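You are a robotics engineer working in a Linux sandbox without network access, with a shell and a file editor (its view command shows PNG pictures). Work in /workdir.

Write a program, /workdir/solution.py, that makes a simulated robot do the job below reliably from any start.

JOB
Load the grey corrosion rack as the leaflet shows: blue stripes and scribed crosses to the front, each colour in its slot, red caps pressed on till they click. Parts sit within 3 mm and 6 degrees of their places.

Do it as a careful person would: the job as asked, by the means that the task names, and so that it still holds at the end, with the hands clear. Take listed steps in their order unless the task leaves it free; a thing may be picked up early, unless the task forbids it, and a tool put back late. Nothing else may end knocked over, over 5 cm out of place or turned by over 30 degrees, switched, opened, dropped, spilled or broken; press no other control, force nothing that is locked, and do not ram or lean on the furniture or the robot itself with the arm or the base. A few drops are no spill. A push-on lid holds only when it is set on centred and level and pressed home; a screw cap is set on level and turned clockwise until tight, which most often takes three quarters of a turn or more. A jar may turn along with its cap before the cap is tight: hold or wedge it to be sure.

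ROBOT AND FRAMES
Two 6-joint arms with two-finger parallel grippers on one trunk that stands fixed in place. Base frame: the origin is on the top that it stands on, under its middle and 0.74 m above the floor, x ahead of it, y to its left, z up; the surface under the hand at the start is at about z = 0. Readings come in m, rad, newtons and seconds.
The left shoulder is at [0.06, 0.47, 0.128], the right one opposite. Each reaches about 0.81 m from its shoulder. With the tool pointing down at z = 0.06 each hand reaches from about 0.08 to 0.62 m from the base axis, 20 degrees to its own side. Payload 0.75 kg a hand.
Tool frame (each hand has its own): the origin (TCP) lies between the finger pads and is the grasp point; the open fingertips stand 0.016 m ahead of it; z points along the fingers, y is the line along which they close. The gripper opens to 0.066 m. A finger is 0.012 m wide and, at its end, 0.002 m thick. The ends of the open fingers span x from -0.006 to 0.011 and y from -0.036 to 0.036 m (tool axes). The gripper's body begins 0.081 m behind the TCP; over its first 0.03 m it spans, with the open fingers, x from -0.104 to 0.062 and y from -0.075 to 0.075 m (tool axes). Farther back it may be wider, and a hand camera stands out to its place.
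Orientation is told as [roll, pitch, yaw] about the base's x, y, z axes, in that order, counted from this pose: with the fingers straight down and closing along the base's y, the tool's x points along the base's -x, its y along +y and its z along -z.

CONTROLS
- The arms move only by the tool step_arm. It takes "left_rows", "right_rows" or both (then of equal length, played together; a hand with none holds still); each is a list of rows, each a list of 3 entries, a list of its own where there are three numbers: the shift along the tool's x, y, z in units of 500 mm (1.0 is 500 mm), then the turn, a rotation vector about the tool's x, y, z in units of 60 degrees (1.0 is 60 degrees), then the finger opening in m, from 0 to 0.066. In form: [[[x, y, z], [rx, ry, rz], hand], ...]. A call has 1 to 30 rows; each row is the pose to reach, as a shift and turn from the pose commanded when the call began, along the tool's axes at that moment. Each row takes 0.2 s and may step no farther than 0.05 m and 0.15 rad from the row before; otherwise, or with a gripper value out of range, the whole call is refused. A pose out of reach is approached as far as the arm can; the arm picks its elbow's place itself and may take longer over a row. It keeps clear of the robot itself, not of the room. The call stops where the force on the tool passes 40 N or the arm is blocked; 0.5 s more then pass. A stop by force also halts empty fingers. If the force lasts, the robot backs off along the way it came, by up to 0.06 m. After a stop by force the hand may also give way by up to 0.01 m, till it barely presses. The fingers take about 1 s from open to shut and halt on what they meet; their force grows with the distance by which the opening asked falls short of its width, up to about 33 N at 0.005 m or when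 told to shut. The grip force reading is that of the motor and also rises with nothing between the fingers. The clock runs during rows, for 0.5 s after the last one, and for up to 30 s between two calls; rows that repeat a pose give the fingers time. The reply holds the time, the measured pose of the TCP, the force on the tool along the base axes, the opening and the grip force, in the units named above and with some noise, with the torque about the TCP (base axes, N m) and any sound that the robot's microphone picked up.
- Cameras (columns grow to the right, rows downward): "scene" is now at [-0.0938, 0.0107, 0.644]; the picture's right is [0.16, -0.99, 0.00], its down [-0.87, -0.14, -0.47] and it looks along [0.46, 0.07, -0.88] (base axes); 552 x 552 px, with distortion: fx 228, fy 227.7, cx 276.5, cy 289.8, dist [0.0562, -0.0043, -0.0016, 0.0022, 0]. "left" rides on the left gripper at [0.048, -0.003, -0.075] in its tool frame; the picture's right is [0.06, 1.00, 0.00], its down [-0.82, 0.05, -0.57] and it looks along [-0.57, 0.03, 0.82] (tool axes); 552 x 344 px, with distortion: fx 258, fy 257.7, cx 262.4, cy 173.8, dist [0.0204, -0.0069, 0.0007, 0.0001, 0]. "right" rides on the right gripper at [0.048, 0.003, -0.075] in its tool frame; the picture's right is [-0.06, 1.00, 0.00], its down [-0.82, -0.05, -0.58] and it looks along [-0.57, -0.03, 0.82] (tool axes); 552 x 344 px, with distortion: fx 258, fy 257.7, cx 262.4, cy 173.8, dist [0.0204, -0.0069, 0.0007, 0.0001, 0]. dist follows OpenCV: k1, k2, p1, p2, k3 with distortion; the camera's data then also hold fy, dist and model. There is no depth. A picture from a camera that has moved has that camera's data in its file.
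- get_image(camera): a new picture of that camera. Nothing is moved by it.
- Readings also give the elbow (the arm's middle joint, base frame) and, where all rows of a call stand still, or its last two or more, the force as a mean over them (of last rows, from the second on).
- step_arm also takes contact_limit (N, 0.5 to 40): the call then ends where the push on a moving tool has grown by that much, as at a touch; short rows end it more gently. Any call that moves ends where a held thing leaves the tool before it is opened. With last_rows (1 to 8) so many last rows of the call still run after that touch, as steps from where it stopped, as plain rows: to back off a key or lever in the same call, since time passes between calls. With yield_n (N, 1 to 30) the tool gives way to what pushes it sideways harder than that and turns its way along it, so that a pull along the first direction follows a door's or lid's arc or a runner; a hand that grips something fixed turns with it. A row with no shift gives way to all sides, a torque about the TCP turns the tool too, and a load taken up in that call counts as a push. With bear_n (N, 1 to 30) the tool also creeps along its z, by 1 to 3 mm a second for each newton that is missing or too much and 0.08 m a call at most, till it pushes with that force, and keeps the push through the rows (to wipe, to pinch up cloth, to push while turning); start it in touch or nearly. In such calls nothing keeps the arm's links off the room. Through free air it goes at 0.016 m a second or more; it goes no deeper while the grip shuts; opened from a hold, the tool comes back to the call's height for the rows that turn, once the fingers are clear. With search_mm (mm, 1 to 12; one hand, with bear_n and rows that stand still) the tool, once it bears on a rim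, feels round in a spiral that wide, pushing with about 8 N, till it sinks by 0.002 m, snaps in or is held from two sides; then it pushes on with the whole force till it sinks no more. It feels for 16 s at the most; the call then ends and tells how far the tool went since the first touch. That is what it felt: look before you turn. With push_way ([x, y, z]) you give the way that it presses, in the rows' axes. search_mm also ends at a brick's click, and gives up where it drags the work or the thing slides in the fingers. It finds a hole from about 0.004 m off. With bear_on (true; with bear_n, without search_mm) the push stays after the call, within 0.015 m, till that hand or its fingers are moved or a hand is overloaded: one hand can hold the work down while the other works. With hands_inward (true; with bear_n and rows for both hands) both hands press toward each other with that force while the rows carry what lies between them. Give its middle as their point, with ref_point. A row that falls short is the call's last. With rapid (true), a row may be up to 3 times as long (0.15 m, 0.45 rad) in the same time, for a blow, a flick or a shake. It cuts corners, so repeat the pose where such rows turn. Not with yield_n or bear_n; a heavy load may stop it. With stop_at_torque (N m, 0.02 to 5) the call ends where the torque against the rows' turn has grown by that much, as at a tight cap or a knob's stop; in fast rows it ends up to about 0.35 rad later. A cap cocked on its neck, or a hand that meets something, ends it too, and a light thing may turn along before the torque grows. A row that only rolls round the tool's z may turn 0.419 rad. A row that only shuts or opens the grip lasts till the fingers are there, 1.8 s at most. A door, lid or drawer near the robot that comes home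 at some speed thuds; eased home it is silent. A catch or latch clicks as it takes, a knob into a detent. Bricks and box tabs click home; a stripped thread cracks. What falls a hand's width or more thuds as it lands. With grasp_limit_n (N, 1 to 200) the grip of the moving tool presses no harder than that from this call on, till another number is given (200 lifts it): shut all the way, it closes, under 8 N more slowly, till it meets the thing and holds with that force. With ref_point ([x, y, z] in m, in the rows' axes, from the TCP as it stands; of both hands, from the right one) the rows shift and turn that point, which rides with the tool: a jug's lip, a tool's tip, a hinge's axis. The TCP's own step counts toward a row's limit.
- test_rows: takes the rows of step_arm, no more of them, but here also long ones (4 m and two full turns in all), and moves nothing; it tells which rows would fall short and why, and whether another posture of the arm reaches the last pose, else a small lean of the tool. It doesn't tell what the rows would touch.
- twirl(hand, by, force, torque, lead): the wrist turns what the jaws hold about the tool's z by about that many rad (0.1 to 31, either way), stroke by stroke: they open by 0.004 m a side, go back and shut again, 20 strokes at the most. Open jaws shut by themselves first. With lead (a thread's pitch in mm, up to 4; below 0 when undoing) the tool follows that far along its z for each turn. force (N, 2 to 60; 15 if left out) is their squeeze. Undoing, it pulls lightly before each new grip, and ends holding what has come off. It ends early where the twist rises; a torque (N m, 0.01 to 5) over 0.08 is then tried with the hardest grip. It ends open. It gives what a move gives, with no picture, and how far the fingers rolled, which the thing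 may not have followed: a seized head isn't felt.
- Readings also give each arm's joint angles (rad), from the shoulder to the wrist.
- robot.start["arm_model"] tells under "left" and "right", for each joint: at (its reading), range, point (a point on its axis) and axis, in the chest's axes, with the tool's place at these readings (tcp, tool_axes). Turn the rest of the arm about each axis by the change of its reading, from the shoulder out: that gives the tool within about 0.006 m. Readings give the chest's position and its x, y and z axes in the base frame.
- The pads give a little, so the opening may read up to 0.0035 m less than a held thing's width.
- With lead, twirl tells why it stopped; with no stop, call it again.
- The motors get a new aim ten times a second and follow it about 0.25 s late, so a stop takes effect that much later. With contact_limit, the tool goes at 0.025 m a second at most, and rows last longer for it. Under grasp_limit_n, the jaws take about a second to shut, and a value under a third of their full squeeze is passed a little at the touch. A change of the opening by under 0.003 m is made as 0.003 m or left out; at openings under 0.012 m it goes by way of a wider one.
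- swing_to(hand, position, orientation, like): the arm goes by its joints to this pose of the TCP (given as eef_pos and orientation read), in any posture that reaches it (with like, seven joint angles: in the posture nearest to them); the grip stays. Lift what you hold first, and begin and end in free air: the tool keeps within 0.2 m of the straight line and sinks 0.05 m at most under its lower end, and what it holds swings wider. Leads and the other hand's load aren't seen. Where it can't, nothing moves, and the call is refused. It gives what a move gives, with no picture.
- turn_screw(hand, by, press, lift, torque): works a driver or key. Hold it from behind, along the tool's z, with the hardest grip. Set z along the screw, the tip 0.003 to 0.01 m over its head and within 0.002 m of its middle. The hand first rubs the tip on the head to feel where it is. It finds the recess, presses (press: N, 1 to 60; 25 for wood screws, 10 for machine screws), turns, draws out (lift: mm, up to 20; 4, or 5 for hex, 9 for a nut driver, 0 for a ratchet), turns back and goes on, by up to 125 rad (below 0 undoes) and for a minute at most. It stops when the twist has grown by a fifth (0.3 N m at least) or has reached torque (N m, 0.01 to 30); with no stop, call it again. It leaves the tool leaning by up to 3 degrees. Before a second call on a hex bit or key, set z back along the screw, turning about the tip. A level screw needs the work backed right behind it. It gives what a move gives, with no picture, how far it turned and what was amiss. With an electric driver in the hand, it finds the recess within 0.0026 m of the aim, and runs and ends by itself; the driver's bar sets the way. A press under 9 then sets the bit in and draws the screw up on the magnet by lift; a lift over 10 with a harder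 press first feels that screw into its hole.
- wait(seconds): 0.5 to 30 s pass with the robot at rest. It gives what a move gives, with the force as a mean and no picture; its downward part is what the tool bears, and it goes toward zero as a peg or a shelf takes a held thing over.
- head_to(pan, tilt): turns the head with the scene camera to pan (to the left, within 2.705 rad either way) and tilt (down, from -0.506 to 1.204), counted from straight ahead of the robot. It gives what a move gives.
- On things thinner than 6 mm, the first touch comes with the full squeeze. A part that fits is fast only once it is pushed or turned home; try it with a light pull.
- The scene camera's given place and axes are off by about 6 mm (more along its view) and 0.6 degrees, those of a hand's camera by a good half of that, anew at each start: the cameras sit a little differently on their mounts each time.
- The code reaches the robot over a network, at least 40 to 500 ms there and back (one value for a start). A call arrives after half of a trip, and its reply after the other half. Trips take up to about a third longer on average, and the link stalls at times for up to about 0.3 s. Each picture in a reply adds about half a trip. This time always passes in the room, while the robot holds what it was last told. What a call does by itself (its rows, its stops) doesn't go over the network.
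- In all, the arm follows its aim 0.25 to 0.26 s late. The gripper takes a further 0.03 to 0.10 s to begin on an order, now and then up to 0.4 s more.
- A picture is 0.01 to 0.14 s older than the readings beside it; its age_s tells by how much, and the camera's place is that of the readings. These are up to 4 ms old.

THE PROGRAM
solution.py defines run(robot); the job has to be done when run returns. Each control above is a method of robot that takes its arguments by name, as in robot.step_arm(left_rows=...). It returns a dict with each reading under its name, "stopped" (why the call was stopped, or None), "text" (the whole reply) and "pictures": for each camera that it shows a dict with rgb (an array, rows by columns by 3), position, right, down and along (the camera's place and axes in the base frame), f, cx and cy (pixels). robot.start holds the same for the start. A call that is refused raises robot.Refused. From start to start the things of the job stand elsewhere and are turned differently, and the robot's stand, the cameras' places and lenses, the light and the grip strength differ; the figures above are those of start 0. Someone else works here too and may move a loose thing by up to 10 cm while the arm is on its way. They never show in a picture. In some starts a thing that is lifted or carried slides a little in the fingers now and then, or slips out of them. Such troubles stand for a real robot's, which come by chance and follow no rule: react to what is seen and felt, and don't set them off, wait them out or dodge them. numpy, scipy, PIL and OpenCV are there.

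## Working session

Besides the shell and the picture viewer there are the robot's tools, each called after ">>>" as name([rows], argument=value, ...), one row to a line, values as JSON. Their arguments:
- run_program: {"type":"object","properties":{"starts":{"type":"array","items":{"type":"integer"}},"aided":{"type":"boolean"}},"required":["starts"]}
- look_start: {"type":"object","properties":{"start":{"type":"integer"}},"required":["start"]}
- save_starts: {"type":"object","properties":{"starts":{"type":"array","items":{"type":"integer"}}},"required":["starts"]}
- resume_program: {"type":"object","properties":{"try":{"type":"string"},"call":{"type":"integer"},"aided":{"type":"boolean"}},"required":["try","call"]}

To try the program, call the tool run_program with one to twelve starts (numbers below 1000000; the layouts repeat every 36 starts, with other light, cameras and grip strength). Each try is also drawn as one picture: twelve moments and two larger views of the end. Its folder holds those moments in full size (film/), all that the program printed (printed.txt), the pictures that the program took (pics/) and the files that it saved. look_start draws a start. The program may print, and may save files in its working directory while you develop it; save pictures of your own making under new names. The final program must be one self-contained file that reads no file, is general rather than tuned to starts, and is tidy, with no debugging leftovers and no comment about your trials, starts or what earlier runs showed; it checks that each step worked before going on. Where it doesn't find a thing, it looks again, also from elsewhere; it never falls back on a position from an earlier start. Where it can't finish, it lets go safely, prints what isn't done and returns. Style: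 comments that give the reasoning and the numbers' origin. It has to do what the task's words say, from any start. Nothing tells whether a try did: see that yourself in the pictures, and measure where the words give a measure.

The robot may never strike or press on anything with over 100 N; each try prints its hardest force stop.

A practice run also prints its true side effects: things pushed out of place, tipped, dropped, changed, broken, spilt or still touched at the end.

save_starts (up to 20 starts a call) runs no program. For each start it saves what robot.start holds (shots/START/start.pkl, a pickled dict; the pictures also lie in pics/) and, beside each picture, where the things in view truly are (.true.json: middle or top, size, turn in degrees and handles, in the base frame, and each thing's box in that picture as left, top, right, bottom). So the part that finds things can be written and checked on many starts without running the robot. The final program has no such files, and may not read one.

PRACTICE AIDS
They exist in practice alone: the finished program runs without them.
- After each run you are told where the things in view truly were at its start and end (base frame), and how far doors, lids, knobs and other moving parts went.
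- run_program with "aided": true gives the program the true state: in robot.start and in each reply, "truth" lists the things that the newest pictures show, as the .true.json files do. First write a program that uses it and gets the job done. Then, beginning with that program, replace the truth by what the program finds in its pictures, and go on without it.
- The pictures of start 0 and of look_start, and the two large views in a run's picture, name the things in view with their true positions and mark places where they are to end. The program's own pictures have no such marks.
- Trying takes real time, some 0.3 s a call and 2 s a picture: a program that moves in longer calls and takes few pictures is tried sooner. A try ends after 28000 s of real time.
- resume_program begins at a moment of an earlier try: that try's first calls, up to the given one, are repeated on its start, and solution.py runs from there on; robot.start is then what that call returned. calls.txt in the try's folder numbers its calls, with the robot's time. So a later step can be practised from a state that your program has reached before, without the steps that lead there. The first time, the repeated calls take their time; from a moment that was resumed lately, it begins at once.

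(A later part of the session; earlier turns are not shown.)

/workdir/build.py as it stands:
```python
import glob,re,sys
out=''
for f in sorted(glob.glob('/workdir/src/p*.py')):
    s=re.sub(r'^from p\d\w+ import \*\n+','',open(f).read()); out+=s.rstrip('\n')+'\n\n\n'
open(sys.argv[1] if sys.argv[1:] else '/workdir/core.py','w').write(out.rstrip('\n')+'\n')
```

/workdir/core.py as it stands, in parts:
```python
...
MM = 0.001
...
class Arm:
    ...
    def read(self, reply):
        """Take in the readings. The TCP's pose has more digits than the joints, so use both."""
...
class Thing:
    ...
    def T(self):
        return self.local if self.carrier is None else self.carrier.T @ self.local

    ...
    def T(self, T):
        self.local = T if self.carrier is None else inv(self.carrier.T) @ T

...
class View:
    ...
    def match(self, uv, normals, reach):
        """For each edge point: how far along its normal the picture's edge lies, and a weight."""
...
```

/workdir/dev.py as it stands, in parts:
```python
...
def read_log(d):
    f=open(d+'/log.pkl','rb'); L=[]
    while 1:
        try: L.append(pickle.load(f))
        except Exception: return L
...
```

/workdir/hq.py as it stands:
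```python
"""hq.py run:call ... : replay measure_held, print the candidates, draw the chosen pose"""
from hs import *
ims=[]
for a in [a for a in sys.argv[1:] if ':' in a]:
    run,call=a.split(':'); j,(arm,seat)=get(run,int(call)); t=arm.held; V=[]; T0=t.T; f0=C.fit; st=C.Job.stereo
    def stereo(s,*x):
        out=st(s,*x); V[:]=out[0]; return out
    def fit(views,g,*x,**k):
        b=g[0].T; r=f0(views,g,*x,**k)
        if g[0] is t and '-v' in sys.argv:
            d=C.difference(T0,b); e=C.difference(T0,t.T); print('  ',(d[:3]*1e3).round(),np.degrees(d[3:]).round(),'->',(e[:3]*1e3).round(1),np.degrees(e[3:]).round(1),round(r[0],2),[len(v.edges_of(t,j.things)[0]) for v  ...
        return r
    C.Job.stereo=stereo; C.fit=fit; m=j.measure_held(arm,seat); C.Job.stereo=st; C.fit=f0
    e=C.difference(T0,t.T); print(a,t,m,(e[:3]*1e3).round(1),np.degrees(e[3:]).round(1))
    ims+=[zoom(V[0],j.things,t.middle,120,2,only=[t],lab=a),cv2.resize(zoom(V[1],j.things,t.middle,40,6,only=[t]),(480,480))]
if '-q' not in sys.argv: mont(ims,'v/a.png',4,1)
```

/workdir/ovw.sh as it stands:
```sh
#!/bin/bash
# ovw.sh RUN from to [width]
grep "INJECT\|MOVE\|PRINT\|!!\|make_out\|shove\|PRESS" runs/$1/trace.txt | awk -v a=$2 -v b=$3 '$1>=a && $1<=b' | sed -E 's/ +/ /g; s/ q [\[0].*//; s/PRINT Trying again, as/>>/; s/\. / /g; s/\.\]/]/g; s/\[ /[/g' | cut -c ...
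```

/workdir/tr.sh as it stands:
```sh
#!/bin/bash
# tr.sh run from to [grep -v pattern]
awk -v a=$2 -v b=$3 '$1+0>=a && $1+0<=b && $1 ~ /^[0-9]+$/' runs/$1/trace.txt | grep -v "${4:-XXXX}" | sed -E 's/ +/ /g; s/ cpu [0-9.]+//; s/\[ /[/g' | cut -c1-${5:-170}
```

```bash
cd /workdir; ./tr.sh 042_start60 345 372 'recogn\|cpu\|fit rack\|fit stand\|fit tray' 130 | awk '!(/fit/ && $1>356)'| head -30; python hq.py 042_start60:348 042_start60:353 037_start53:347 037_start53:354
```

```text
 348 680 fit bar 2v 0.36 [1. 0.7 0.9 -0. -1.1 0.3]
 348 680 fit bar 2v 0.85 [1. 0.5 -0.2 -0.7 0.2 -0.2]
 348 680 fit bar 2v 0.30 [0.5 -0.3 -1.4 0.6 -1.5 1.1]
 348 680 fit bar 2v 0.80 [0.3 0.5 -0.5 -0.7 -0.6 -0.2]
 348 680 fit bar 2v 0.83 [1.3 0.5 -1.8 -0.7 0.1 -0.2]
 348 680 fit bar 2v 0.83 [-2.1 0.5 -1.8 -0.7 2.1 -0.2]
 349 684 line [0.3 -0.2 1.4] 1mrad gap 31.6 
 350 688 line [1.1 -1.2 6.4] 10mrad gap 31.6 
 353 689 fit bar 2v 0.89 [-0.7 0. -0.4 -0.2 0.6 0.2]
 353 689 fit bar 2v 0.89 [-0.6 0. -0.4 -0.2 -0.1 0.2]
 353 689 fit bar 2v 0.83 [-0.9 -0. 0.6 -0.2 -0.1 0.1]
 353 689 fit bar 2v 0.39 [-0.1 -0.1 -0.8 0.1 0.6 0. ]
 353 689 fit bar 2v 0.41 [-0.4 0. -1.4 0.1 0.2 0.1]
 353 689 fit bar 2v 0.86 [3.2 0. -4.1 -0.2 -1.4 0.1]
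 353 689 fit bar 2v 0.30 [0.2 0.1 -0.2 -0.1 -0.3 0.4]
 354 693 line [-0.5 0.1 -4.7] 7mrad gap 31.6 
 355 696 line [-1.4 0.3 -8. ] 11mrad gap 31.6 
 355 696 PRINT Trying again, as the bar binds on a peg.
 355 696 RECOVER
 356 698 fingers 50 -> 49.6
 372 759 MOVE right bar [303. -55. 41.] -> [304. -54. 23.] cost 1.8 (g0.0 pick 0.4 put 1.4) slant 0 cam high open 50 depth 29 q [1
042_start60:348 bar True [ 0.3  0.4 -7.3] [-5.9 -0.6  0.4]
042_start60:353 bar False [ 0.1 -0.4  0.6] [ 0.6 -0.2 -0.1]
037_start53:347 bar False [0.1 1.1 2. ] [0.3 0.2 0.2]
037_start53:354 bar False [ 0.  -0.6 -0. ] [ 0.5 -0.  -0. ]
```

View /workdir/v/a.png

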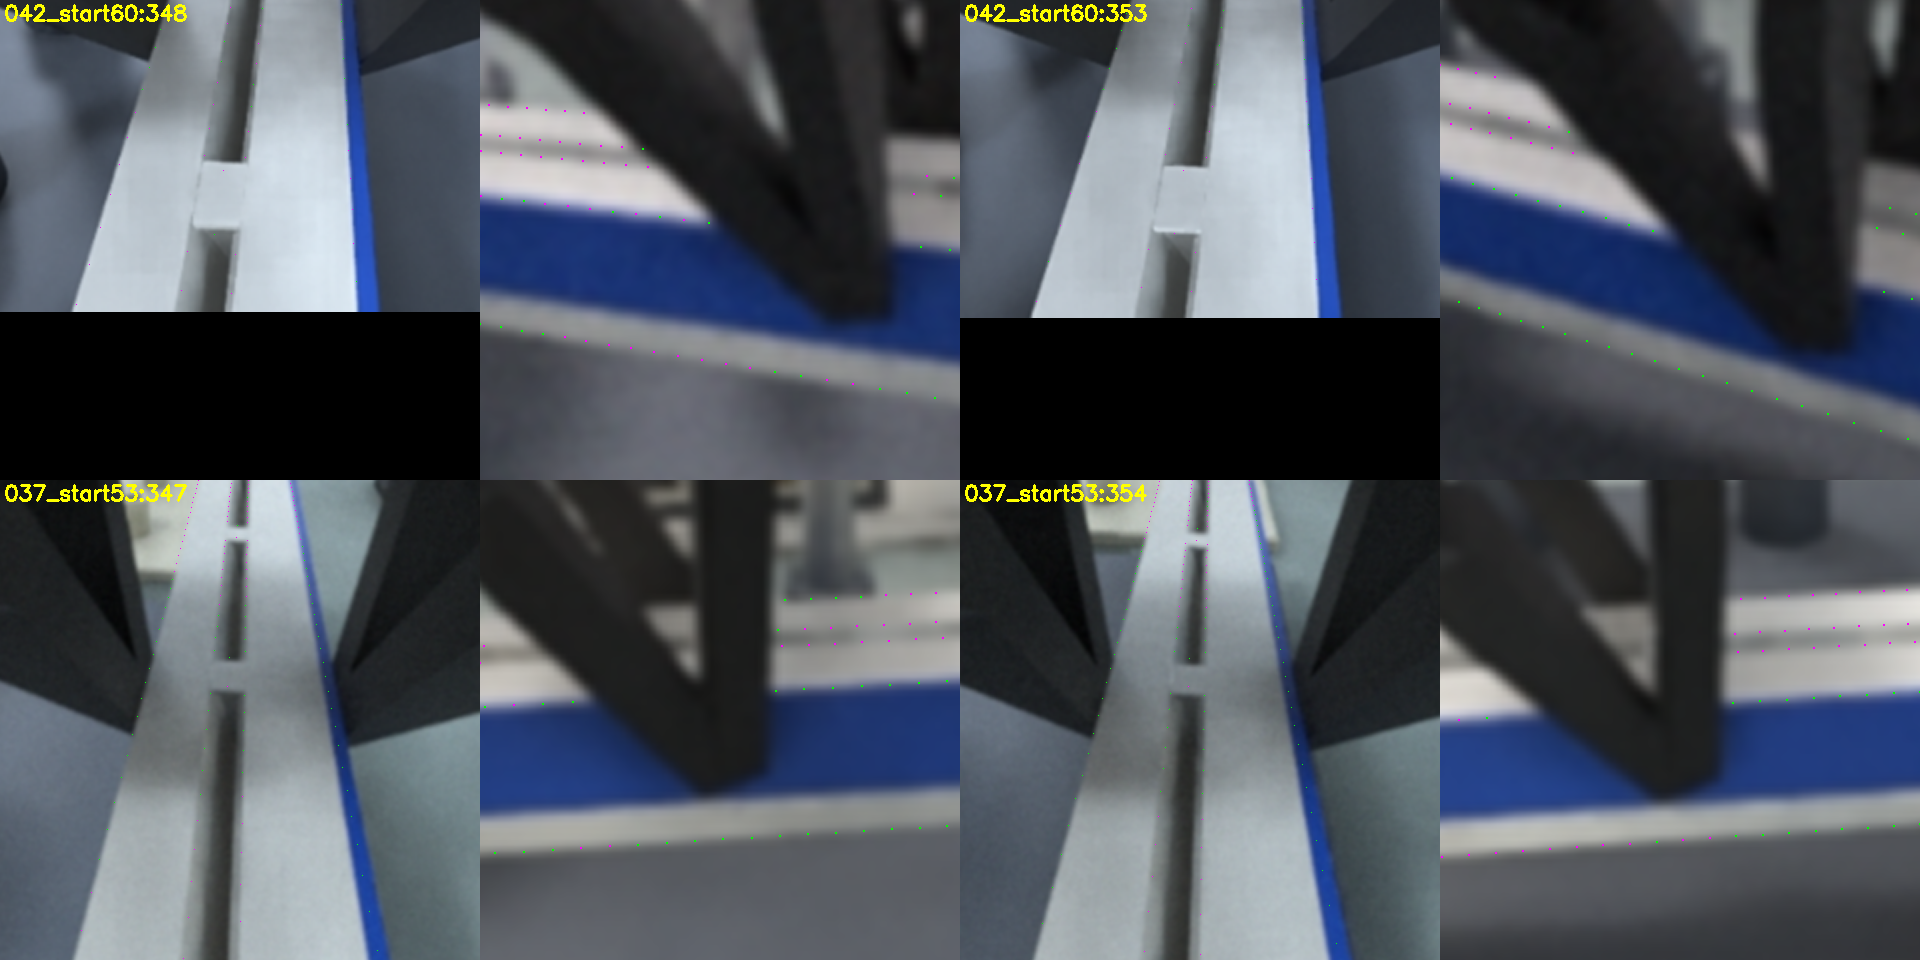

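```bash
cd /workdir; cat > t.py <<'E'
import dev,numpy as np,sys,glob,re
for d in sorted(glob.glob('runs/0[2-4]*')):
    try: T=open(d+'/trace.txt').read().split('\n')
    except: continue
    rows=[]; prev=None
    for l in T:
        m=re.match(r'\s*(\d+)\s+\d+\s+line \[(.*)\] (\d+)mrad gap (3[012]\.\d) ?(~?)',l)
        if m: rows.append((int(m[1]),np.array(m[2].split(),float),int(m[3]),m[5]))
    hits=[k for k,r in enumerate(rows) if r[1][2]>4.5 and not r[3] or r[1][2]<-9]
    if not hits: continue
    L=dev.read_log(d)
    for k in hits:
        s=''
        for r in rows[k:k+3]:
            if r[0]-rows[k][0]>6: break
            e=L[r[0]]; h='left' if 'left_rows' in e[1] else 'right'
            s+=f" | {r[0]} {r[1].round(1).tolist()} {r[2]}{r[3]} Fz {e[2][h+'_ft_force'][2]}"
        print(d[5:],s)
E
python t.py
```

```text
020_start7  | 294 [0.6, -3.6, 7.0] 15 Fz 4.5 | 295 [-0.1, -0.9, -3.8] 3 Fz -1.6 | 298 [-0.5, -0.7, -5.5] 8 Fz -4.6
020_start7  | 301 [0.4, -3.4, 6.3] 18 Fz 4.9 | 302 [-0.9, 0.2, -1.8] 2 Fz -5.9 | 305 [0.3, -0.2, -1.2] 4 Fz -3.9
020_start7  | 306 [0.7, -2.0, 6.5] 13 Fz -2.8 | 307 [-0.2, 0.6, -2.5] 7 Fz -5.3 | 310 [0.9, -0.9, -0.6] 5 Fz -2.1
020_start7  | 314 [-0.8, -2.2, 6.3] 13 Fz -1.7 | 315 [-0.7, 0.6, -1.4] 5 Fz -4.4 | 318 [-0.5, -1.3, -0.2] 3 Fz -1.0
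020_start7  | 321 [-0.0, -3.4, 6.7] 17 Fz 0.5 | 322 [-0.6, -0.2, -1.0] 3 Fz -4.9 | 325 [0.6, -1.3, -0.3] 6 Fz -2.6
020_start7  | 328 [0.3, -2.9, 6.2] 14 Fz 0.9 | 329 [0.4, -0.2, -0.9] 5 Fz -4.4 | 334 [0.4, -1.3, -0.0] 5 Fz -4.4
020_start7  | 337 [-0.3, -2.9, 6.5] 18 Fz 0.6 | 338 [0.1, -0.6, 1.7] 10 Fz -0.9 | 341 [0.9, 0.5, 0.2] 3 Fz -4.6
020_start7  | 345 [-0.1, -2.8, 4.9] 12 Fz -0.6 | 346 [1.2, -8.7, 24.8] 51 Fz 10.0 | 347 [0.4, 0.2, 0.2] 4 Fz -5.5
020_start7  | 346 [1.2, -8.7, 24.8] 51 Fz 10.0 | 347 [0.4, 0.2, 0.2] 4 Fz -5.5 | 350 [0.4, -1.2, 0.5] 6 Fz -2.0
020_start7  | 352 [0.8, -2.4, 6.7] 12 Fz -1.7 | 353 [-0.2, 0.1, 0.7] 2 Fz -3.3 | 356 [-0.0, 0.1, -1.5] 7 Fz -1.8
020_start7  | 357 [0.5, -2.9, 6.4] 14 Fz 0.0 | 358 [-0.7, 0.8, -0.5] 5 Fz -3.5 | 361 [-0.0, -0.6, -0.6] 3 Fz -3.6
020_start7  | 362 [-0.4, -1.9, 6.0] 12 Fz -2.7 | 363 [1.1, -0.2, -0.4] 5 Fz -3.5
020_start7  | 372 [0.5, -2.6, 6.4] 15 Fz -3.0 | 373 [0.4, -0.3, 1.1] 4 Fz -2.5 | 376 [-0.3, 1.8, -4.1] 7 Fz -6.1
020_start7  | 379 [0.3, -1.3, 6.4] 13 Fz -1.7 | 380 [-0.6, 0.0, 0.9] 3 Fz -3.5 | 383 [-2.9, 1.6, -2.0] 7 Fz -5.8
020_start7  | 386 [0.2, -2.4, 6.6] 14 Fz -2.6 | 387 [-0.0, 0.3, 0.1] 4 Fz -3.0 | 390 [-1.3, 1.0, -0.3] 4 Fz -5.6
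020_start7  | 394 [0.8, -2.3, 6.7] 13 Fz -1.4 | 395 [-0.4, 0.7, 0.9] 5 Fz -5.4 | 398 [0.7, -1.1, 0.0] 5 Fz -2.3
020_start7  | 400 [0.7, -3.8, 6.7] 16 Fz -0.4 | 401 [0.8, 0.3, -0.5] 4 Fz -4.8 | 404 [0.4, -0.9, 2.4] 7 Fz -2.7
020_start7  | 409 [0.4, -2.3, 6.3] 14 Fz -1.6 | 410 [0.7, -1.3, -0.5] 8 Fz -2.9 | 415 [1.2, -1.3, 0.1] 5 Fz -3.0
020_start7  | 420 [-0.4, -1.6, 5.2] 8 Fz -0.1 | 421 [-0.5, -0.3, 1.7] 6 Fz -1.9 | 424 [-0.9, 1.5, -1.8] 6 Fz -4.9
020_start7  | 427 [-0.5, -1.5, 6.9] 13 Fz -2.3 | 428 [0.3, -1.0, 2.0] 8 Fz -2.2 | 431 [-0.5, 2.1, -1.6] 10 Fz -6.5
020_start7  | 434 [-0.3, -2.1, 6.6] 15 Fz -2.5 | 435 [-0.0, -0.9, 3.1] 11 Fz -2.6 | 438 [-2.0, -0.4, -0.1] 5 Fz -3.7
020_start7  | 441 [1.1, -1.9, 6.5] 13 Fz -0.1 | 442 [-0.0, -0.8, 2.3] 5 Fz -2.6 | 445 [0.3, -1.3, 2.0] 8 Fz -2.2
020_start7  | 448 [1.5, -2.3, 6.7] 15 Fz -1.7 | 449 [0.7, -1.5, 2.2] 8 Fz -2.7 | 452 [-0.4, -0.1, 0.1] 5 Fz -3.5
020_start7  | 454 [1.3, -2.8, 6.3] 13 Fz -0.9 | 455 [-0.9, -1.0, 3.2] 8 Fz -1.3 | 460 [-0.5, 0.5, -0.4] 7 Fz -2.8
020_start7  | 464 [0.5, -1.7, 6.0] 14 Fz -2.3 | 465 [0.6, -0.8, 2.9] 9 Fz -2.5 | 468 [-0.9, 1.2, -1.1] 7 Fz -5.4
020_start7  | 470 [0.2, -1.2, 6.2] 13 Fz -1.8 | 471 [1.0, -1.6, 2.9] 7 Fz -2.6 | 474 [1.2, -1.9, 3.6] 9 Fz -2.8
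020_start7  | 476 [0.8, -2.3, 7.2] 16 Fz -1.3 | 477 [1.0, -0.6, 2.5] 7 Fz -3.3 | 480 [-0.7, 0.3, 0.7] 6 Fz -5.1
020_start7  | 482 [1.2, -2.6, 6.3] 18 Fz -2.2 | 483 [0.8, -0.5, 3.1] 6 Fz -3.7 | 486 [1.2, -1.0, 2.9] 8 Fz -3.9
020_start7  | 491 [-0.7, -2.0, 5.3] 13 Fz -2.0 | 492 [0.3, -1.6, 2.6] 9 Fz -2.1 | 495 [0.0, 0.5, 0.6] 3 Fz -3.5
020_start7  | 496 [0.1, -1.7, 6.7] 12 Fz -0.9 | 497 [0.8, -1.4, 2.1] 9 Fz -2.9 | 502 [0.9, -1.4, -1.8] 4 Fz -5.6
020_start7  | 504 [-0.0, -0.8, 5.3] 9 Fz -1.7 | 505 [-0.5, -0.7, 3.0] 3 Fz -2.6 | 508 [0.7, 0.5, -1.9] 9 Fz -4.2
020_start7  | 511 [1.3, -1.4, 6.9] 15 Fz -2.9 | 512 [0.9, -0.6, 2.1] 8 Fz -2.4 | 515 [-1.1, 3.9, -3.8] 9 Fz -5.4
020_start7  | 520 [1.2, -1.9, 6.8] 13 Fz -2.0 | 521 [0.3, -1.3, 1.3] 6 Fz -3.9 | 524 [1.1, 0.6, -1.0] 4 Fz -5.7
020_start7  | 526 [1.0, -2.1, 6.5] 14 Fz -3.1 | 527 [0.6, -1.0, 2.3] 6 Fz -4.1 | 530 [0.1, 0.8, 0.9] 3 Fz -4.4
020_start7  | 535 [1.2, -2.7, 7.0] 14 Fz -1.7 | 536 [0.5, -0.9, 0.6] 4 Fz -3.6 | 539 [0.6, -1.2, 0.7] 4 Fz -4.2
020_start7  | 543 [0.5, -2.2, 6.3] 14 Fz -0.6 | 544 [-0.6, -0.5, 0.8] 3 Fz -4.1 | 549 [-0.0, -0.4, -0.0] 3 Fz -3.9
020_start7  | 550 [-0.3, -1.9, 5.9] 13 Fz -1.6 | 551 [-0.1, -1.1, 1.4] 5 Fz -3.8 | 554 [-1.1, 0.6, -1.0] 5 Fz -5.1
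020_start7  | 556 [-0.8, -0.9, 6.2] 9 Fz -1.8 | 557 [0.6, -0.1, 2.5] 5 Fz -3.9 | 560 [-2.1, 0.5, -2.8] 5 Fz -3.3
020_start7  | 563 [0.1, -1.7, 6.5] 9 Fz -0.5 | 564 [-1.1, -2.1, 2.6] 8 Fz -3.9 | 567 [-1.3, 0.9, -0.6] 6 Fz -4.0
020_start7  | 571 [0.4, -0.8, 6.1] 11 Fz -1.4 | 572 [0.0, -1.1, 3.4] 10 Fz -2.6 | 575 [1.1, 1.7, -1.2] 11 Fz -4.7
020_start7  | 577 [0.2, -1.9, 6.9] 13 Fz -0.4 | 578 [0.6, 0.3, 0.8] 3 Fz -3.7 | 581 [-0.8, 1.7, -1.4] 8 Fz -5.3
020_start7  | 583 [1.4, -2.0, 7.0] 13 Fz -0.9 | 584 [0.7, -0.8, 1.9] 7 Fz -4.0 | 589 [-1.1, 0.8, -0.5] 5 Fz -4.2
020_start7  | 592 [0.8, -2.3, 6.5] 13 Fz -0.6 | 593 [1.9, -1.6, 3.3] 9 Fz -4.3 | 596 [0.4, -0.5, 1.4] 7 Fz -3.7
020_start7  | 598 [0.0, -1.2, 6.6] 10 Fz -3.1 | 599 [-0.2, -0.7, 2.6] 5 Fz -3.1 | 602 [-0.8, 0.6, -1.2] 5 Fz -4.3
020_start7  | 605 [0.4, -1.7, 7.0] 11 Fz -2.1 | 606 [-0.9, -0.5, 1.9] 3 Fz -4.7 | 609 [-0.4, 0.7, -0.1] 5 Fz -5.6
020_start7  | 612 [0.7, -1.8, 7.6] 15 Fz -2.0 | 613 [0.5, -0.8, 2.0] 1 Fz -2.3 | 616 [0.2, 0.7, -0.2] 6 Fz -4.1
020_start7  | 619 [-0.8, -1.4, 5.5] 10 Fz -2.3 | 620 [0.3, -1.3, 2.2] 7 Fz -4.3 | 623 [-1.1, 0.0, -3.2] 5 Fz -4.2
020_start7  | 626 [-0.1, -2.1, 7.7] 15 Fz -2.0 | 627 [0.2, -0.8, 2.4] 4 Fz -4.4 | 632 [1.4, 0.3, 0.9] 6 Fz -4.4
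020_start7  | 635 [1.9, -1.9, 6.9] 17 Fz -0.7 | 636 [0.1, -0.1, 1.8] 4 Fz -4.6 | 639 [0.7, 0.6, -0.4] 9 Fz -4.4
020_start7  | 642 [1.2, -2.3, 8.1] 15 Fz -0.9 | 643 [-0.2, -0.6, 1.2] 5 Fz -3.8 | 646 [0.8, -1.6, 1.9] 6 Fz -4.4
020_start7  | 650 [0.9, -2.4, 8.4] 16 Fz 0.3 | 651 [0.4, -1.3, 3.5] 5 Fz -3.4 | 654 [-1.4, 0.2, 0.6] 4 Fz -5.5
020_start7  | 657 [0.4, -3.5, 8.7] 17 Fz -1.7 | 658 [0.3, -2.2, 3.7] 10 Fz -2.4 | 661 [2.1, -0.4, 1.6] 7 Fz -3.4
020_start7  | 663 [1.0, -2.1, 8.9] 14 Fz -0.5 | 664 [0.3, -0.5, 2.0] 4 Fz -2.6 | 667 [-0.7, -0.1, 0.7] 2 Fz -3.7
020_start7  | 669 [0.9, -1.9, 8.8] 17 Fz -1.8 | 670 [0.5, -1.4, 3.8] 10 Fz -2.9
023_start7  | 479 [1.1, -0.6, 10.3] 13 Fz 0.6 | 480 [0.5, -0.8, 0.0] 1 Fz -3.8 | 484 [0.4, -1.4, -0.9] 6 Fz -3.0
023_start7  | 487 [0.8, -3.5, 10.2] 22 Fz -0.2 | 488 [1.0, -0.7, 6.2] 16 Fz -0.1 | 492 [-0.7, 0.5, 0.3] 6 Fz -3.6
023_start7  | 488 [1.0, -0.7, 6.2] 16 Fz -0.1 | 492 [-0.7, 0.5, 0.3] 6 Fz -3.6 | 493 [0.4, -0.7, -0.2] 5 Fz -1.6
023_start7  | 495 [0.2, -0.7, 9.1] 9 Fz 3.9 | 496 [0.6, 0.3, -0.9] 5 Fz -1.5 | 500 [-0.3, 0.1, -0.0] 7 Fz -3.5
023_start7  | 531 [0.5, -1.4, 6.4] 5 Fz 3.8 | 532 [0.5, -0.1, -0.6] 3 Fz -3.2 | 536 [-0.8, -0.4, 0.2] 4 Fz -4.7
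024_start13  | 353 [0.5, -3.1, 7.1] 16 Fz -0.9 | 354 [0.7, -0.0, -2.7] 3 Fz -2.8 | 358 [-1.1, -0.1, -5.1] 5 Fz -5.1
024_start35  | 345 [-0.2, -3.3, 7.5] 20 Fz 3.1 | 346 [-0.3, -0.6, -1.5] 5 Fz -2.9 | 350 [-0.5, 1.9, -2.9] 7 Fz -3.2
024_start35  | 352 [-0.0, -2.7, 7.4] 16 Fz -1.7 | 353 [-0.0, 0.6, -1.1] 4 Fz -3.7 | 357 [-1.3, -0.2, -3.4] 7 Fz -3.8
024_start35  | 436 [0.6, -0.9, 10.6] 14 Fz 3.2 | 437 [0.1, 0.1, -0.3] 5 Fz -3.9 | 441 [-0.3, 1.1, -3.2] 12 Fz -3.5
024_start7  | 350 [-0.0, -4.1, 10.4] 23 Fz 4.4 | 351 [-0.7, 0.5, -1.9] 7 Fz -6.2 | 355 [-1.2, -0.8, -3.7] 8 Fz -4.3
024_start7  | 444 [1.0, 2.0, 7.0] 16 Fz 4.3 | 445 [0.4, 0.0, -0.9] 2 Fz -2.7 | 449 [-0.0, 1.7, -0.2] 5 Fz -3.6
024_start9  | 404 [0.9, -0.2, 7.0] 7 Fz 6.1 | 405 [-0.7, 0.8, -1.2] 7 Fz -4.6 | 409 [1.3, -0.1, -3.5] 6 Fz -0.8
025_start14  | 557 [1.6, 0.5, 9.8] 12 Fz 2.6 | 558 [-5.8, -3.2, -18.2] 46 Fz -23.8
025_start14  | 558 [-5.8, -3.2, -18.2] 46 Fz -23.8
025_start15  | 512 [1.4, -3.5, 8.4] 19 Fz 5.6 | 513 [0.5, -1.4, -2.4] 3 Fz -2.9 | 517 [-0.2, -2.0, -1.2] 3 Fz -3.7
025_start17  | 519 [0.7, -2.5, 6.8] 13 Fz -1.4 | 520 [0.5, -0.6, -5.1] 7 Fz -3.3 | 524 [-1.5, 0.2, -3.4] 9 Fz -3.4
025_start17  | 527 [-0.1, -2.3, 7.1] 16 Fz -2.3 | 528 [-0.1, 0.0, -1.8] 1 Fz -6.0 | 532 [0.1, -0.3, 0.7] 3 Fz -3.9
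025_start17  | 533 [0.5, -2.6, 6.4] 17 Fz -0.6 | 534 [-0.4, 1.1, -2.1] 4 Fz -2.7 | 538 [0.4, 2.0, 0.8] 3 Fz -2.2
025_start17  | 542 [0.3, -4.6, 11.9] 25 Fz 1.8 | 543 [-0.1, -0.1, -0.2] 2 Fz -1.5
025_start17  | 557 [0.7, -2.3, 6.2] 16 Fz -1.2 | 558 [0.9, -0.1, -1.6] 7 Fz -2.5 | 562 [1.1, 1.1, -0.4] 4 Fz -6.3
025_start17  | 568 [0.4, -5.0, 11.7] 28 Fz 4.3 | 569 [0.2, -1.1, -2.0] 3 Fz -4.4
025_start17  | 583 [1.9, -3.9, 11.4] 25 Fz -0.8 | 584 [1.2, -0.9, -1.4] 5 Fz -2.7
025_start17  | 595 [1.4, -4.1, 11.3] 27 Fz 5.2 | 596 [0.5, 0.7, 0.1] 7 Fz -3.1
025_start19  | 419 [1.1, 0.2, 6.7] 9 Fz 4.5 | 420 [0.0, -0.5, -1.3] 0 Fz -0.8 | 424 [-0.9, -1.2, 2.0] 2 Fz -2.9
025_start20  | 396 [0.6, -3.2, 9.1] 19 Fz -1.6 | 397 [-0.9, -0.1, 1.2] 4 Fz -5.9 | 401 [0.2, 0.5, -2.2] 4 Fz -4.5
025_start20  | 568 [0.7, -3.4, 16.7] 35 Fz 3.2 | 569 [-1.0, 0.6, -4.2] 7 Fz -3.9 | 573 [-0.2, -3.3, 16.6] 29 Fz 7.7
025_start20  | 573 [-0.2, -3.3, 16.6] 29 Fz 7.7 | 574 [-1.6, 0.6, -0.1] 6 Fz -0.7 | 578 [-1.0, -5.2, 16.4] 35 Fz 8.6
025_start20  | 578 [-1.0, -5.2, 16.4] 35 Fz 8.6 | 579 [-0.9, 0.4, -0.6] 8 Fz -4.5 | 583 [0.1, -4.8, 16.7] 33 Fz 3.9
025_start20  | 583 [0.1, -4.8, 16.7] 33 Fz 3.9 | 584 [-0.8, 1.0, -2.3] 8 Fz -4.3
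025_start20  | 593 [1.4, -3.2, 16.7] 34 Fz 5.9 | 594 [-0.9, 0.3, -2.7] 6 Fz -4.4 | 598 [1.2, -4.2, 16.6] 34 Fz 3.8
025_start20  | 598 [1.2, -4.2, 16.6] 34 Fz 3.8 | 599 [-0.8, 1.2, -5.6] 13 Fz -3.7 | 603 [-0.9, -1.9, 16.3] 25 Fz 6.2
025_start20  | 603 [-0.9, -1.9, 16.3] 25 Fz 6.2 | 604 [-0.5, 1.2, -4.5] 13 Fz -2.4 | 608 [-0.2, -4.0, 16.3] 29 Fz 9.8
025_start20  | 608 [-0.2, -4.0, 16.3] 29 Fz 9.8 | 609 [-0.8, 1.3, -4.9] 10 Fz -1.4 | 613 [-2.6, -5.2, 16.2] 33 Fz 10.8
025_start20  | 613 [-2.6, -5.2, 16.2] 33 Fz 10.8 | 614 [-0.8, 1.7, -6.2] 13 Fz -1.7
025_start20  | 623 [1.8, -1.2, 16.4] 33 Fz 10.7 | 624 [-1.3, 1.0, -8.5] 14 Fz -1.3 | 628 [1.7, -3.2, 16.3] 33 Fz 5.7
025_start20  | 628 [1.7, -3.2, 16.3] 33 Fz 5.7 | 629 [-0.8, 1.7, -5.7] 9 Fz -2.1 | 633 [1.3, -3.4, 16.2] 33 Fz 9.6
025_start20  | 633 [1.3, -3.4, 16.2] 33 Fz 9.6 | 634 [-0.9, 1.9, -8.9] 15 Fz -1.7 | 638 [1.3, -1.6, 16.0] 30 Fz 10.2
025_start20  | 638 [1.3, -1.6, 16.0] 30 Fz 10.2 | 639 [-1.4, 0.2, -6.8] 13 Fz -1.9 | 643 [0.4, -4.5, 16.2] 30 Fz 8.5
025_start20  | 643 [0.4, -4.5, 16.2] 30 Fz 8.5 | 644 [-0.1, -0.4, -5.1] 12 Fz -3.2
025_start20  | 653 [2.4, -3.5, 16.4] 32 Fz 7.1 | 654 [-1.3, 0.7, -8.9] 13 Fz -1.8 | 658 [2.2, -4.4, 16.0] 31 Fz 8.9
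025_start20  | 658 [2.2, -4.4, 16.0] 31 Fz 8.9 | 659 [-1.3, 0.2, -4.8] 11 Fz -2.3 | 663 [-0.1, -4.4, 16.1] 31 Fz 8.7
025_start20  | 663 [-0.1, -4.4, 16.1] 31 Fz 8.7 | 664 [-1.4, 3.2, -7.4] 17 Fz -4.1 | 668 [0.7, -2.8, 16.0] 27 Fz 8.8
025_start20  | 668 [0.7, -2.8, 16.0] 27 Fz 8.8 | 669 [-0.7, -0.3, -6.3] 12 Fz -2.4 | 673 [-0.1, -3.9, 16.2] 28 Fz 8.4
025_start20  | 673 [-0.1, -3.9, 16.2] 28 Fz 8.4 | 674 [-1.2, 1.3, -7.1] 11 Fz -1.5 | 678 [-2.4, 3.1, -5.6] 16 Fz -1.3
025_start20  | 683 [0.5, 0.9, 26.6] 26 Fz 8.1
025_start20  | 697 [0.2, 0.6, 5.6] 15 Fz 2.6
025_start21  | 443 [0.9, -0.1, 7.5] 6 Fz 1.3 | 444 [0.2, -0.4, -3.6] 2 Fz -4.5 | 448 [0.0, 0.1, 1.8] 3 Fz -2.6
028_start22  | 426 [0.9, 0.8, 8.9] 13 Fz 5.3 | 427 [-0.5, -0.5, 0.2] 5 Fz -5.2 | 431 [0.6, 1.6, 2.8] 4 Fz -2.5
028_start26  | 415 [0.5, 0.1, 4.6] 3 Fz -5.5 | 416 [0.5, 0.2, 1.1] 3 Fz -3.2
028_start29  | 356 [0.6, -3.3, 5.0] 21 Fz 0.8 | 357 [1.3, -3.4, 18.1] 30 Fz 11.8 | 358 [-0.8, 4.2, -14.5] 30 Fz -12.1
028_start29  | 357 [1.3, -3.4, 18.1] 30 Fz 11.8 | 358 [-0.8, 4.2, -14.5] 30 Fz -12.1 | 362 [-1.5, 2.1, -12.5] 31 Fz -13.8
028_start29  | 358 [-0.8, 4.2, -14.5] 30 Fz -12.1 | 362 [-1.5, 2.1, -12.5] 31 Fz -13.8 | 363 [-1.5, 2.0, -13.2] 29 Fz -16.4
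028_start29  | 362 [-1.5, 2.1, -12.5] 31 Fz -13.8 | 363 [-1.5, 2.0, -13.2] 29 Fz -16.4 | 364 [1.0, 2.9, -10.1] 22 Fz -11.4
028_start29  | 363 [-1.5, 2.0, -13.2] 29 Fz -16.4 | 364 [1.0, 2.9, -10.1] 22 Fz -11.4 | 365 [0.1, 2.9, -13.4] 23 Fz -15.1
028_start29  | 364 [1.0, 2.9, -10.1] 22 Fz -11.4 | 365 [0.1, 2.9, -13.4] 23 Fz -15.1 | 366 [1.4, 3.3, -10.9] 22 Fz -15.7
028_start29  | 365 [0.1, 2.9, -13.4] 23 Fz -15.1 | 366 [1.4, 3.3, -10.9] 22 Fz -15.7 | 367 [3.5, 3.2, -0.8] 20 Fz -1.1
028_start29  | 366 [1.4, 3.3, -10.9] 22 Fz -15.7 | 367 [3.5, 3.2, -0.8] 20 Fz -1.1 | 368 [3.7, 2.9, 18.8] 17 Fz 6.6
028_start29  | 368 [3.7, 2.9, 18.8] 17 Fz 6.6 | 369 [3.5, 4.5, -10.6] 25 Fz -11.4
028_start29  | 369 [3.5, 4.5, -10.6] 25 Fz -11.4
028_start29  | 423 [-1.1, 2.9, 8.1] 18 Fz 2.2 | 424 [-1.3, 2.2, -0.8] 15 Fz -2.0 | 428 [-1.4, -0.4, 0.3] 17 Fz -5.7
028_start29  | 433 [-1.3, 3.7, 10.2] 23 Fz 3.6 | 434 [-1.9, 0.8, -1.7] 16 Fz -4.5 | 438 [-0.1, 0.5, -1.3] 16 Fz -3.4
028_start29  | 443 [-1.3, 3.2, 9.5] 20 Fz 6.7 | 444 [-1.8, 1.3, -0.0] 16 Fz -3.3 | 448 [-0.0, -0.3, -0.4] 15 Fz -4.2
028_start29  | 453 [-1.3, 3.7, 9.4] 21 Fz 5.3 | 454 [-1.5, 1.8, 0.2] 14 Fz -1.6 | 458 [-0.6, -0.4, -0.4] 15 Fz -2.7
028_start29  | 463 [-0.9, 3.1, 9.5] 20 Fz 6.4 | 464 [-0.5, 2.5, 0.7] 16 Fz -3.1
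028_start29  | 478 [-1.4, 3.7, 9.7] 26 Fz 6.9 | 479 [-1.3, 2.0, 2.4] 16 Fz -2.0 | 483 [-3.0, 1.0, 0.9] 19 Fz -4.0
028_start29  | 488 [-1.1, 4.7, 9.3] 27 Fz 5.7 | 489 [-1.1, 0.1, 1.1] 19 Fz -4.6 | 493 [-2.8, 2.0, 0.1] 17 Fz -3.4
028_start29  | 498 [-0.7, 4.3, 9.5] 26 Fz 8.0 | 499 [-1.3, 1.8, 1.4] 19 Fz -3.1 | 503 [-1.1, -0.0, -0.0] 20 Fz -3.6
028_start29  | 508 [-1.6, 2.0, 8.4] 23 Fz 5.1 | 509 [-0.9, 1.4, -0.4] 16 Fz -5.5 | 513 [-3.1, 2.0, 0.1] 18 Fz -2.7
028_start29  | 518 [-1.3, 4.6, 9.3] 27 Fz 1.4 | 519 [-1.6, 1.4, 0.6] 14 Fz -3.9 | 523 [-2.1, 0.9, -0.7] 15 Fz -3.5
028_start29  | 528 [-0.5, 5.2, 9.3] 29 Fz 7.2 | 529 [-1.4, 0.5, 0.7] 16 Fz -4.6
028_start29  | 540 [0.2, 5.7, 8.9] 30 Fz 6.7 | 541 [-1.1, 3.6, 1.4] 19 Fz -2.4 | 545 [-0.3, 0.5, 0.9] 14 Fz -6.1
028_start29  | 550 [-0.9, 4.5, 8.9] 26 Fz 2.8 | 551 [-1.4, 1.8, -0.0] 16 Fz -3.8 | 555 [-2.2, 2.0, 1.3] 18 Fz -2.4
028_start29  | 560 [-0.5, 5.6, 8.9] 28 Fz 3.0 | 561 [-1.5, 1.1, 0.5] 18 Fz -5.4 | 565 [-1.0, 1.6, -0.1] 17 Fz -4.4
028_start29  | 570 [-0.3, 5.4, 9.0] 27 Fz 1.8 | 571 [-1.2, 1.6, 1.3] 17 Fz -2.8 | 575 [0.1, 1.2, 1.1] 16 Fz -4.2
028_start29  | 580 [-0.1, 4.9, 8.9] 26 Fz 3.5 | 581 [-1.5, 1.2, 0.9] 19 Fz -6.1
028_start29  | 595 [0.1, 5.9, 9.3] 34 Fz 3.8 | 596 [-0.5, 1.3, 0.4] 20 Fz -3.8 | 600 [-2.8, 2.0, -0.9] 13 Fz -5.1
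028_start29  | 605 [-0.9, 4.2, 8.9] 26 Fz 1.5 | 606 [-0.5, 3.0, 2.7] 21 Fz -2.4 | 610 [-1.8, 0.2, -0.8] 17 Fz -4.4
028_start29  | 615 [-1.0, 5.1, 8.9] 27 Fz 4.2 | 616 [-1.0, 2.4, 0.2] 17 Fz -3.6 | 620 [-2.6, 2.5, 1.4] 17 Fz -3.2
028_start29  | 625 [-0.6, 4.7, 8.6] 24 Fz 3.9 | 626 [-0.7, 1.7, 1.2] 17 Fz -2.5 | 630 [-2.5, 0.9, 0.5] 15 Fz -3.2
028_start29  | 635 [-0.8, 4.8, 8.6] 26 Fz 3.4 | 636 [-2.4, 1.5, 1.1] 17 Fz -4.7 | 640 [-2.1, 2.7, 1.2] 16 Fz -3.7
028_start29  | 645 [-0.8, 5.3, 8.6] 30 Fz 5.4 | 646 [-1.5, 1.0, 1.2] 15 Fz -3.4
028_start29  | 657 [-0.0, 6.1, 8.7] 29 Fz 2.0 | 658 [0.1, 1.2, 1.7] 17 Fz -2.1 | 662 [-1.1, 0.4, -0.5] 15 Fz -4.6
028_start29  | 667 [-0.7, 6.5, 9.0] 35 Fz 4.9 | 668 [-1.2, 1.4, 1.3] 15 Fz -3.2 | 672 [-0.3, 1.7, 0.8] 16 Fz -5.1
028_start29  | 677 [-0.8, 6.0, 8.8] 37 Fz 0.9 | 678 [-0.4, 2.4, 1.9] 21 Fz -1.6 | 682 [-2.2, 0.7, -0.3] 22 Fz -3.6
028_start29  | 687 [-1.0, 6.0, 8.6] 34 Fz 4.3 | 688 [-0.7, 1.5, 1.5] 19 Fz -3.7 | 692 [-2.5, 1.5, -0.4] 16 Fz -3.9
028_start29  | 697 [-1.0, 6.6, 8.7] 34 Fz 3.5 | 698 [-1.1, 2.8, 2.9] 21 Fz -2.2
028_start29  | 712 [-1.2, 5.6, 8.5] 34 Fz 1.8 | 713 [-1.1, 2.9, 2.8] 21 Fz -2.0 | 717 [-1.5, 0.8, 0.4] 18 Fz -2.9
028_start29  | 722 [-1.4, 5.6, 8.4] 30 Fz 1.6 | 723 [-1.7, 1.9, 2.3] 17 Fz -2.3 | 727 [-2.4, 1.0, 0.4] 21 Fz -3.0
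028_start29  | 732 [-1.1, 6.2, 8.5] 33 Fz 1.4 | 733 [-1.0, 1.3, 1.7] 19 Fz -4.4 | 737 [-0.8, 3.9, 3.6] 23 Fz -1.1
028_start29  | 742 [-1.8, 5.6, 8.5] 32 Fz -0.5 | 743 [-1.5, 2.0, 2.2] 19 Fz -3.3 | 747 [-0.6, 1.4, 1.2] 14 Fz -4.4
028_start29  | 752 [-0.4, 5.7, 8.6] 32 Fz 3.8 | 753 [-0.6, 2.9, 3.0] 22 Fz -1.6 | 757 [-1.6, 1.1, 0.8] 19 Fz -3.9
028_start29  | 762 [-1.9, 5.1, 8.4] 29 Fz 0.9 | 763 [-1.2, 2.6, 1.4] 19 Fz -2.6
028_start29  | 774 [-0.7, 5.5, 8.3] 31 Fz 1.1 | 775 [-0.8, 2.5, 2.0] 22 Fz -2.4 | 779 [-0.8, 0.5, 0.0] 19 Fz -4.5
028_start29  | 784 [-0.6, 5.1, 8.2] 33 Fz -0.8 | 785 [-1.3, 1.4, 1.7] 21 Fz -2.2 | 789 [-0.4, 0.6, -0.2] 19 Fz -5.4
028_start29  | 794 [-0.6, 4.9, 8.2] 33 Fz 1.9 | 795 [-1.0, 0.8, -0.3] 20 Fz -3.3 | 799 [-1.8, 1.7, 1.4] 17 Fz -5.5
028_start29  | 804 [1.3, 5.4, 11.3] 39 Fz 3.8 | 805 [-1.6, -0.5, -1.8] 22 Fz -3.8 | 809 [-2.1, 1.9, 1.1] 21 Fz -1.6
028_start29  | 814 [-0.5, 4.9, 7.9] 33 Fz 1.4 | 815 [-0.6, 1.3, 1.4] 17 Fz -3.0
028_start29  | 829 [0.0, 3.8, 8.1] 36 Fz 1.9 | 830 [-0.5, 1.8, 2.2] 22 Fz -2.7 | 834 [-0.5, 1.9, 1.7] 21 Fz -5.2
028_start29  | 839 [0.6, 4.3, 7.7] 31 Fz 2.0 | 840 [-1.1, 1.3, 1.4] 18 Fz -3.2 | 844 [0.2, 0.4, 0.9] 18 Fz -3.7
028_start29  | 849 [0.7, 4.4, 8.0] 35 Fz 1.2 | 850 [-0.3, 0.8, 0.6] 15 Fz -2.6 | 854 [0.6, 1.2, 1.7] 18 Fz -2.5
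028_start29  | 859 [1.6, 3.9, 7.7] 38 Fz 1.2 | 860 [-0.3, -0.6, -0.2] 20 Fz -2.5 | 864 [-0.9, 2.9, 1.7] 23 Fz -3.1
028_start29  | 869 [0.4, 3.8, 7.4] 35 Fz 3.1 | 870 [0.4, 1.7, 1.2] 22 Fz -2.6 | 874 [-0.9, 0.0, -0.5] 23 Fz -1.9
028_start29  | 879 [1.0, 3.1, 7.8] 32 Fz 2.6 | 880 [1.6, 1.5, 1.4] 22 Fz -3.6
028_start29  | 918 [-0.7, 4.3, 6.8] 26 Fz -0.8 | 919 [1.2, 4.5, 2.6] 25 Fz -3.9 | 923 [-0.2, 2.6, 2.5] 25 Fz -3.2
028_start29  | 928 [-0.3, 4.1, 6.0] 28 Fz -1.3 | 929 [-0.4, 2.2, 3.4] 21 Fz -4.4 | 933 [-0.6, 3.7, 4.1] 25 Fz -3.5
028_start29  | 938 [-0.4, 4.4, 6.3] 29 Fz -1.4 | 939 [0.3, 3.4, 3.5] 22 Fz -3.2 | 943 [-0.6, 3.5, 3.5] 24 Fz -3.4
028_start29  | 948 [-0.8, 3.4, 6.1] 27 Fz -2.9 | 949 [-0.5, 2.1, 1.9] 20 Fz -4.7 | 953 [-1.0, 3.0, 3.4] 24 Fz -4.1
028_start29  | 958 [-0.4, 4.4, 5.7] 30 Fz -1.7 | 959 [-0.0, 3.3, 4.3] 24 Fz -3.1 | 963 [-1.6, 3.1, 1.7] 23 Fz -4.6
028_start29  | 968 [-0.5, 4.2, 6.1] 27 Fz -0.6 | 969 [-0.4, 2.6, 2.1] 24 Fz -4.1 | 971 [-1.4, 4.2, 1.9] 26 Fz -3.2
037_start53  | 351 [0.7, -1.2, 9.4] 8 Fz 1.2 | 355 [0.5, -2.2, -0.8] 3 Fz -2.0 | 356 [-0.4, 0.3, -6.5] 13 Fz -3.3
042_start59  | 342 [0.5, -0.1, 6.2] 3 Fz 7.7 | 346 [0.4, -0.4, -2.3] 1 Fz -4.2 | 347 [0.7, -0.2, -3.2] 3 Fz -1.7
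042_start60  | 350 [1.1, -1.2, 6.4] 10 Fz 7.3 | 354 [-0.5, 0.1, -4.7] 7 Fz -1.1 | 355 [-1.4, 0.3, -8.0] 11 Fz -1.6
042_start60  | 382 [-4.4, -4.5, -21.7] 52~ Fz -25.3
042_start63  | 395 [0.2, 0.5, 8.3] 5 Fz 6.9 | 399 [0.8, -1.4, 1.2] 5 Fz -0.7 | 400 [0.6, -0.5, -1.2] 4 Fz -4.1
```

```bash
cd /workdir; python pa.py <<'E'
@@ 8
        lift the rack, so one that does not follow is to be let go."""
====
        lift the rack, so one that does not follow is to be let go. With a free bar the hand trails
        by up to 9 mm too, but the force reads under 7 N."""
@@ 8
            if arm.T[2, 3] < T[2, 3] - 6.5 * MM:
====
            if arm.T[2, 3] < T[2, 3] - 6.5 * MM and arm.reply[f"{arm.hand}_ft_force"][2] < -9:
E
./ovw.sh 042_start56 560 770 120 | grep -v "^ *[0-9]* [0-9]* make_out" | head -30; ./ovw.sh 042_start61 250 420 120 | head -14
```

```text
 572 956 MOVE right yellow panel [289 110 14] -> [347 -15 29] cost 2.9 (g1.0 pick 0.1 put 1.8) slant 40 cam low open 28 
 605 1007 MOVE right green panel [188 -163 3] -> [282 -196 29] cost 6.7 (g5.4 pick 0.7 put 0.7) slant 90 cam low open 64
 610 1018 >> the green panel is not where it was.
 623 1045 MOVE right green panel [125 -194 1] -> [282 -195 29] cost 7.5 (g5.8 pick 1.4 put 0.4) slant 90 cam high open 6
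 653 1104 MOVE left yellow panel [281 168 14] -> [281 -135 30] cost 1.5 (g1.0 pick 0.3 put 0.2) slant 40 cam low open 28
 682 1150 MOVE left red panel [200 283 14] -> [281 -74 30] cost 1.2 (g0.2 pick 0.0 put 0.9) slant 20 cam low open 28 dep
 710 1193 MOVE left black panel [272 234 14] -> [281 -15 30] cost 0.8 (g0.1 pick 0.0 put 0.7) slant 10 cam low open 28 d
 763 1292 PRINT The rack is loaded.
 274 462 MOVE left funnel [188 -52 0] -> [436 4 84] cost 0.6 (g0.6 pick 0.0 put 0.0) slant 30 cam low open 66 depth 38
 301 504 MOVE right funnel [159 -299 0] -> [436 -220 84] cost 0.0 (g0.0 pick 0.0 put 0.0) slant 0 cam high open 66 depth
 340 570 MOVE left bar [440 269 -0] -> [294 -108 22] cost 1.4 (g1.1 pick 0.2 put 0.1) slant 20 cam low open 50 depth 29
 368 619 MOVE right bar [295 -107 24] -> [361 -107 24] cost 2.3 (g0.4 pick 0.1 put 1.8) slant 0 cam high open 50 depth 2
 397 670 MOVE left bar [599 249 0] -> [200 -80 0] cost 7.1 (g1.6 pick 3.3 put 2.2) slant 10 cam low open 50 depth 0
```

```bash
cd /workdir; ./ovw.sh 042_start56 440 572 135 | head -24; ./ovw.sh 042_start61 420 850 135 | grep -v "MOVE.*panel" | head -14
```

```text
 447 739 >> the red panel has slid in the fingers.
 448 741 MOVE right red panel [352 -204 65] -> [347 -195 29] cost 3.3 (g0.0 pick 0.0 put 3.3) slant 51 cam low open 28 depth 5
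 468 767 MOVE left black panel [264 287 13] -> [347 -136 29] cost 3.7 (g1.0 pick 0.3 put 2.4) slant 40 cam low open 28 depth 7
 496 814 MOVE right green panel [228 98 14] -> [347 -75 29] cost 1.0 (g0.2 pick 0.0 put 0.8) slant 20 cam low open 28 depth 9
 511 839 >> the green panel has slid in the fingers.
 512 841 MOVE right green panel [352 -107 47] -> [347 -75 29] cost 0.8 (g0.0 pick 0.0 put 0.8) slant 37 cam low open 28 depth 9
 517 850 >> the green panel has slid in the fingers.
 533 881 >> the green panel is not where it was.
 546 907 make_out green panel 0.90 [223.4 -166.9 14.9] [0.94, -0.11, 0.32] cpu 7.8
 546 907 MOVE right green panel [218 160 14] -> [347 -75 29] cost 1.7 (g0.6 pick 0.3 put 0.8) slant 30 cam low open 28 depth 9
 572 956 MOVE right yellow panel [289 110 14] -> [347 -15 29] cost 2.9 (g1.0 pick 0.1 put 1.8) slant 40 cam low open 28 depth 7
 423 725 MOVE right bar [201 -82 0] -> [294 -107 24] cost 0.7 (g0.4 pick 0.2 put 0.1) slant 0 cam high open 50 depth 29
 680 1178 !! step_arm stopped in row 8 (left hand): the held thing left the tool; the commanded pose is now the measured one None
 680 1178 >> the left arm was stopped: stopped in row 8 (left hand): the held thing left the tool; the commanded pose is now the measur
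 697 1207 make_out yellow panel 0.84 [302.3 203.8 49 ] [0.06, -0.0, 1.0] seat askew cpu 8.6
 796 1397 make_out funnel 0.88 [436.3 -219.8 121 ] [-0.0, -0.01, 1.0] seat askew cpu 9.1
 796 1397 >> the funnel is not home in its seat.
 796 1397 MOVE right funnel [436 -219 85] -> [437 -219 85] cost 0.0 (g0.0 pick 0.0 put 0.0) slant 0 cam high open 66 depth 38
 840 1486 make_out funnel 0.87 [438.5 -219.2 120.4] [0.03, 0.01, 1.0] seat cpu 9.1
 842 1506 PRINT The rack is loaded.
```

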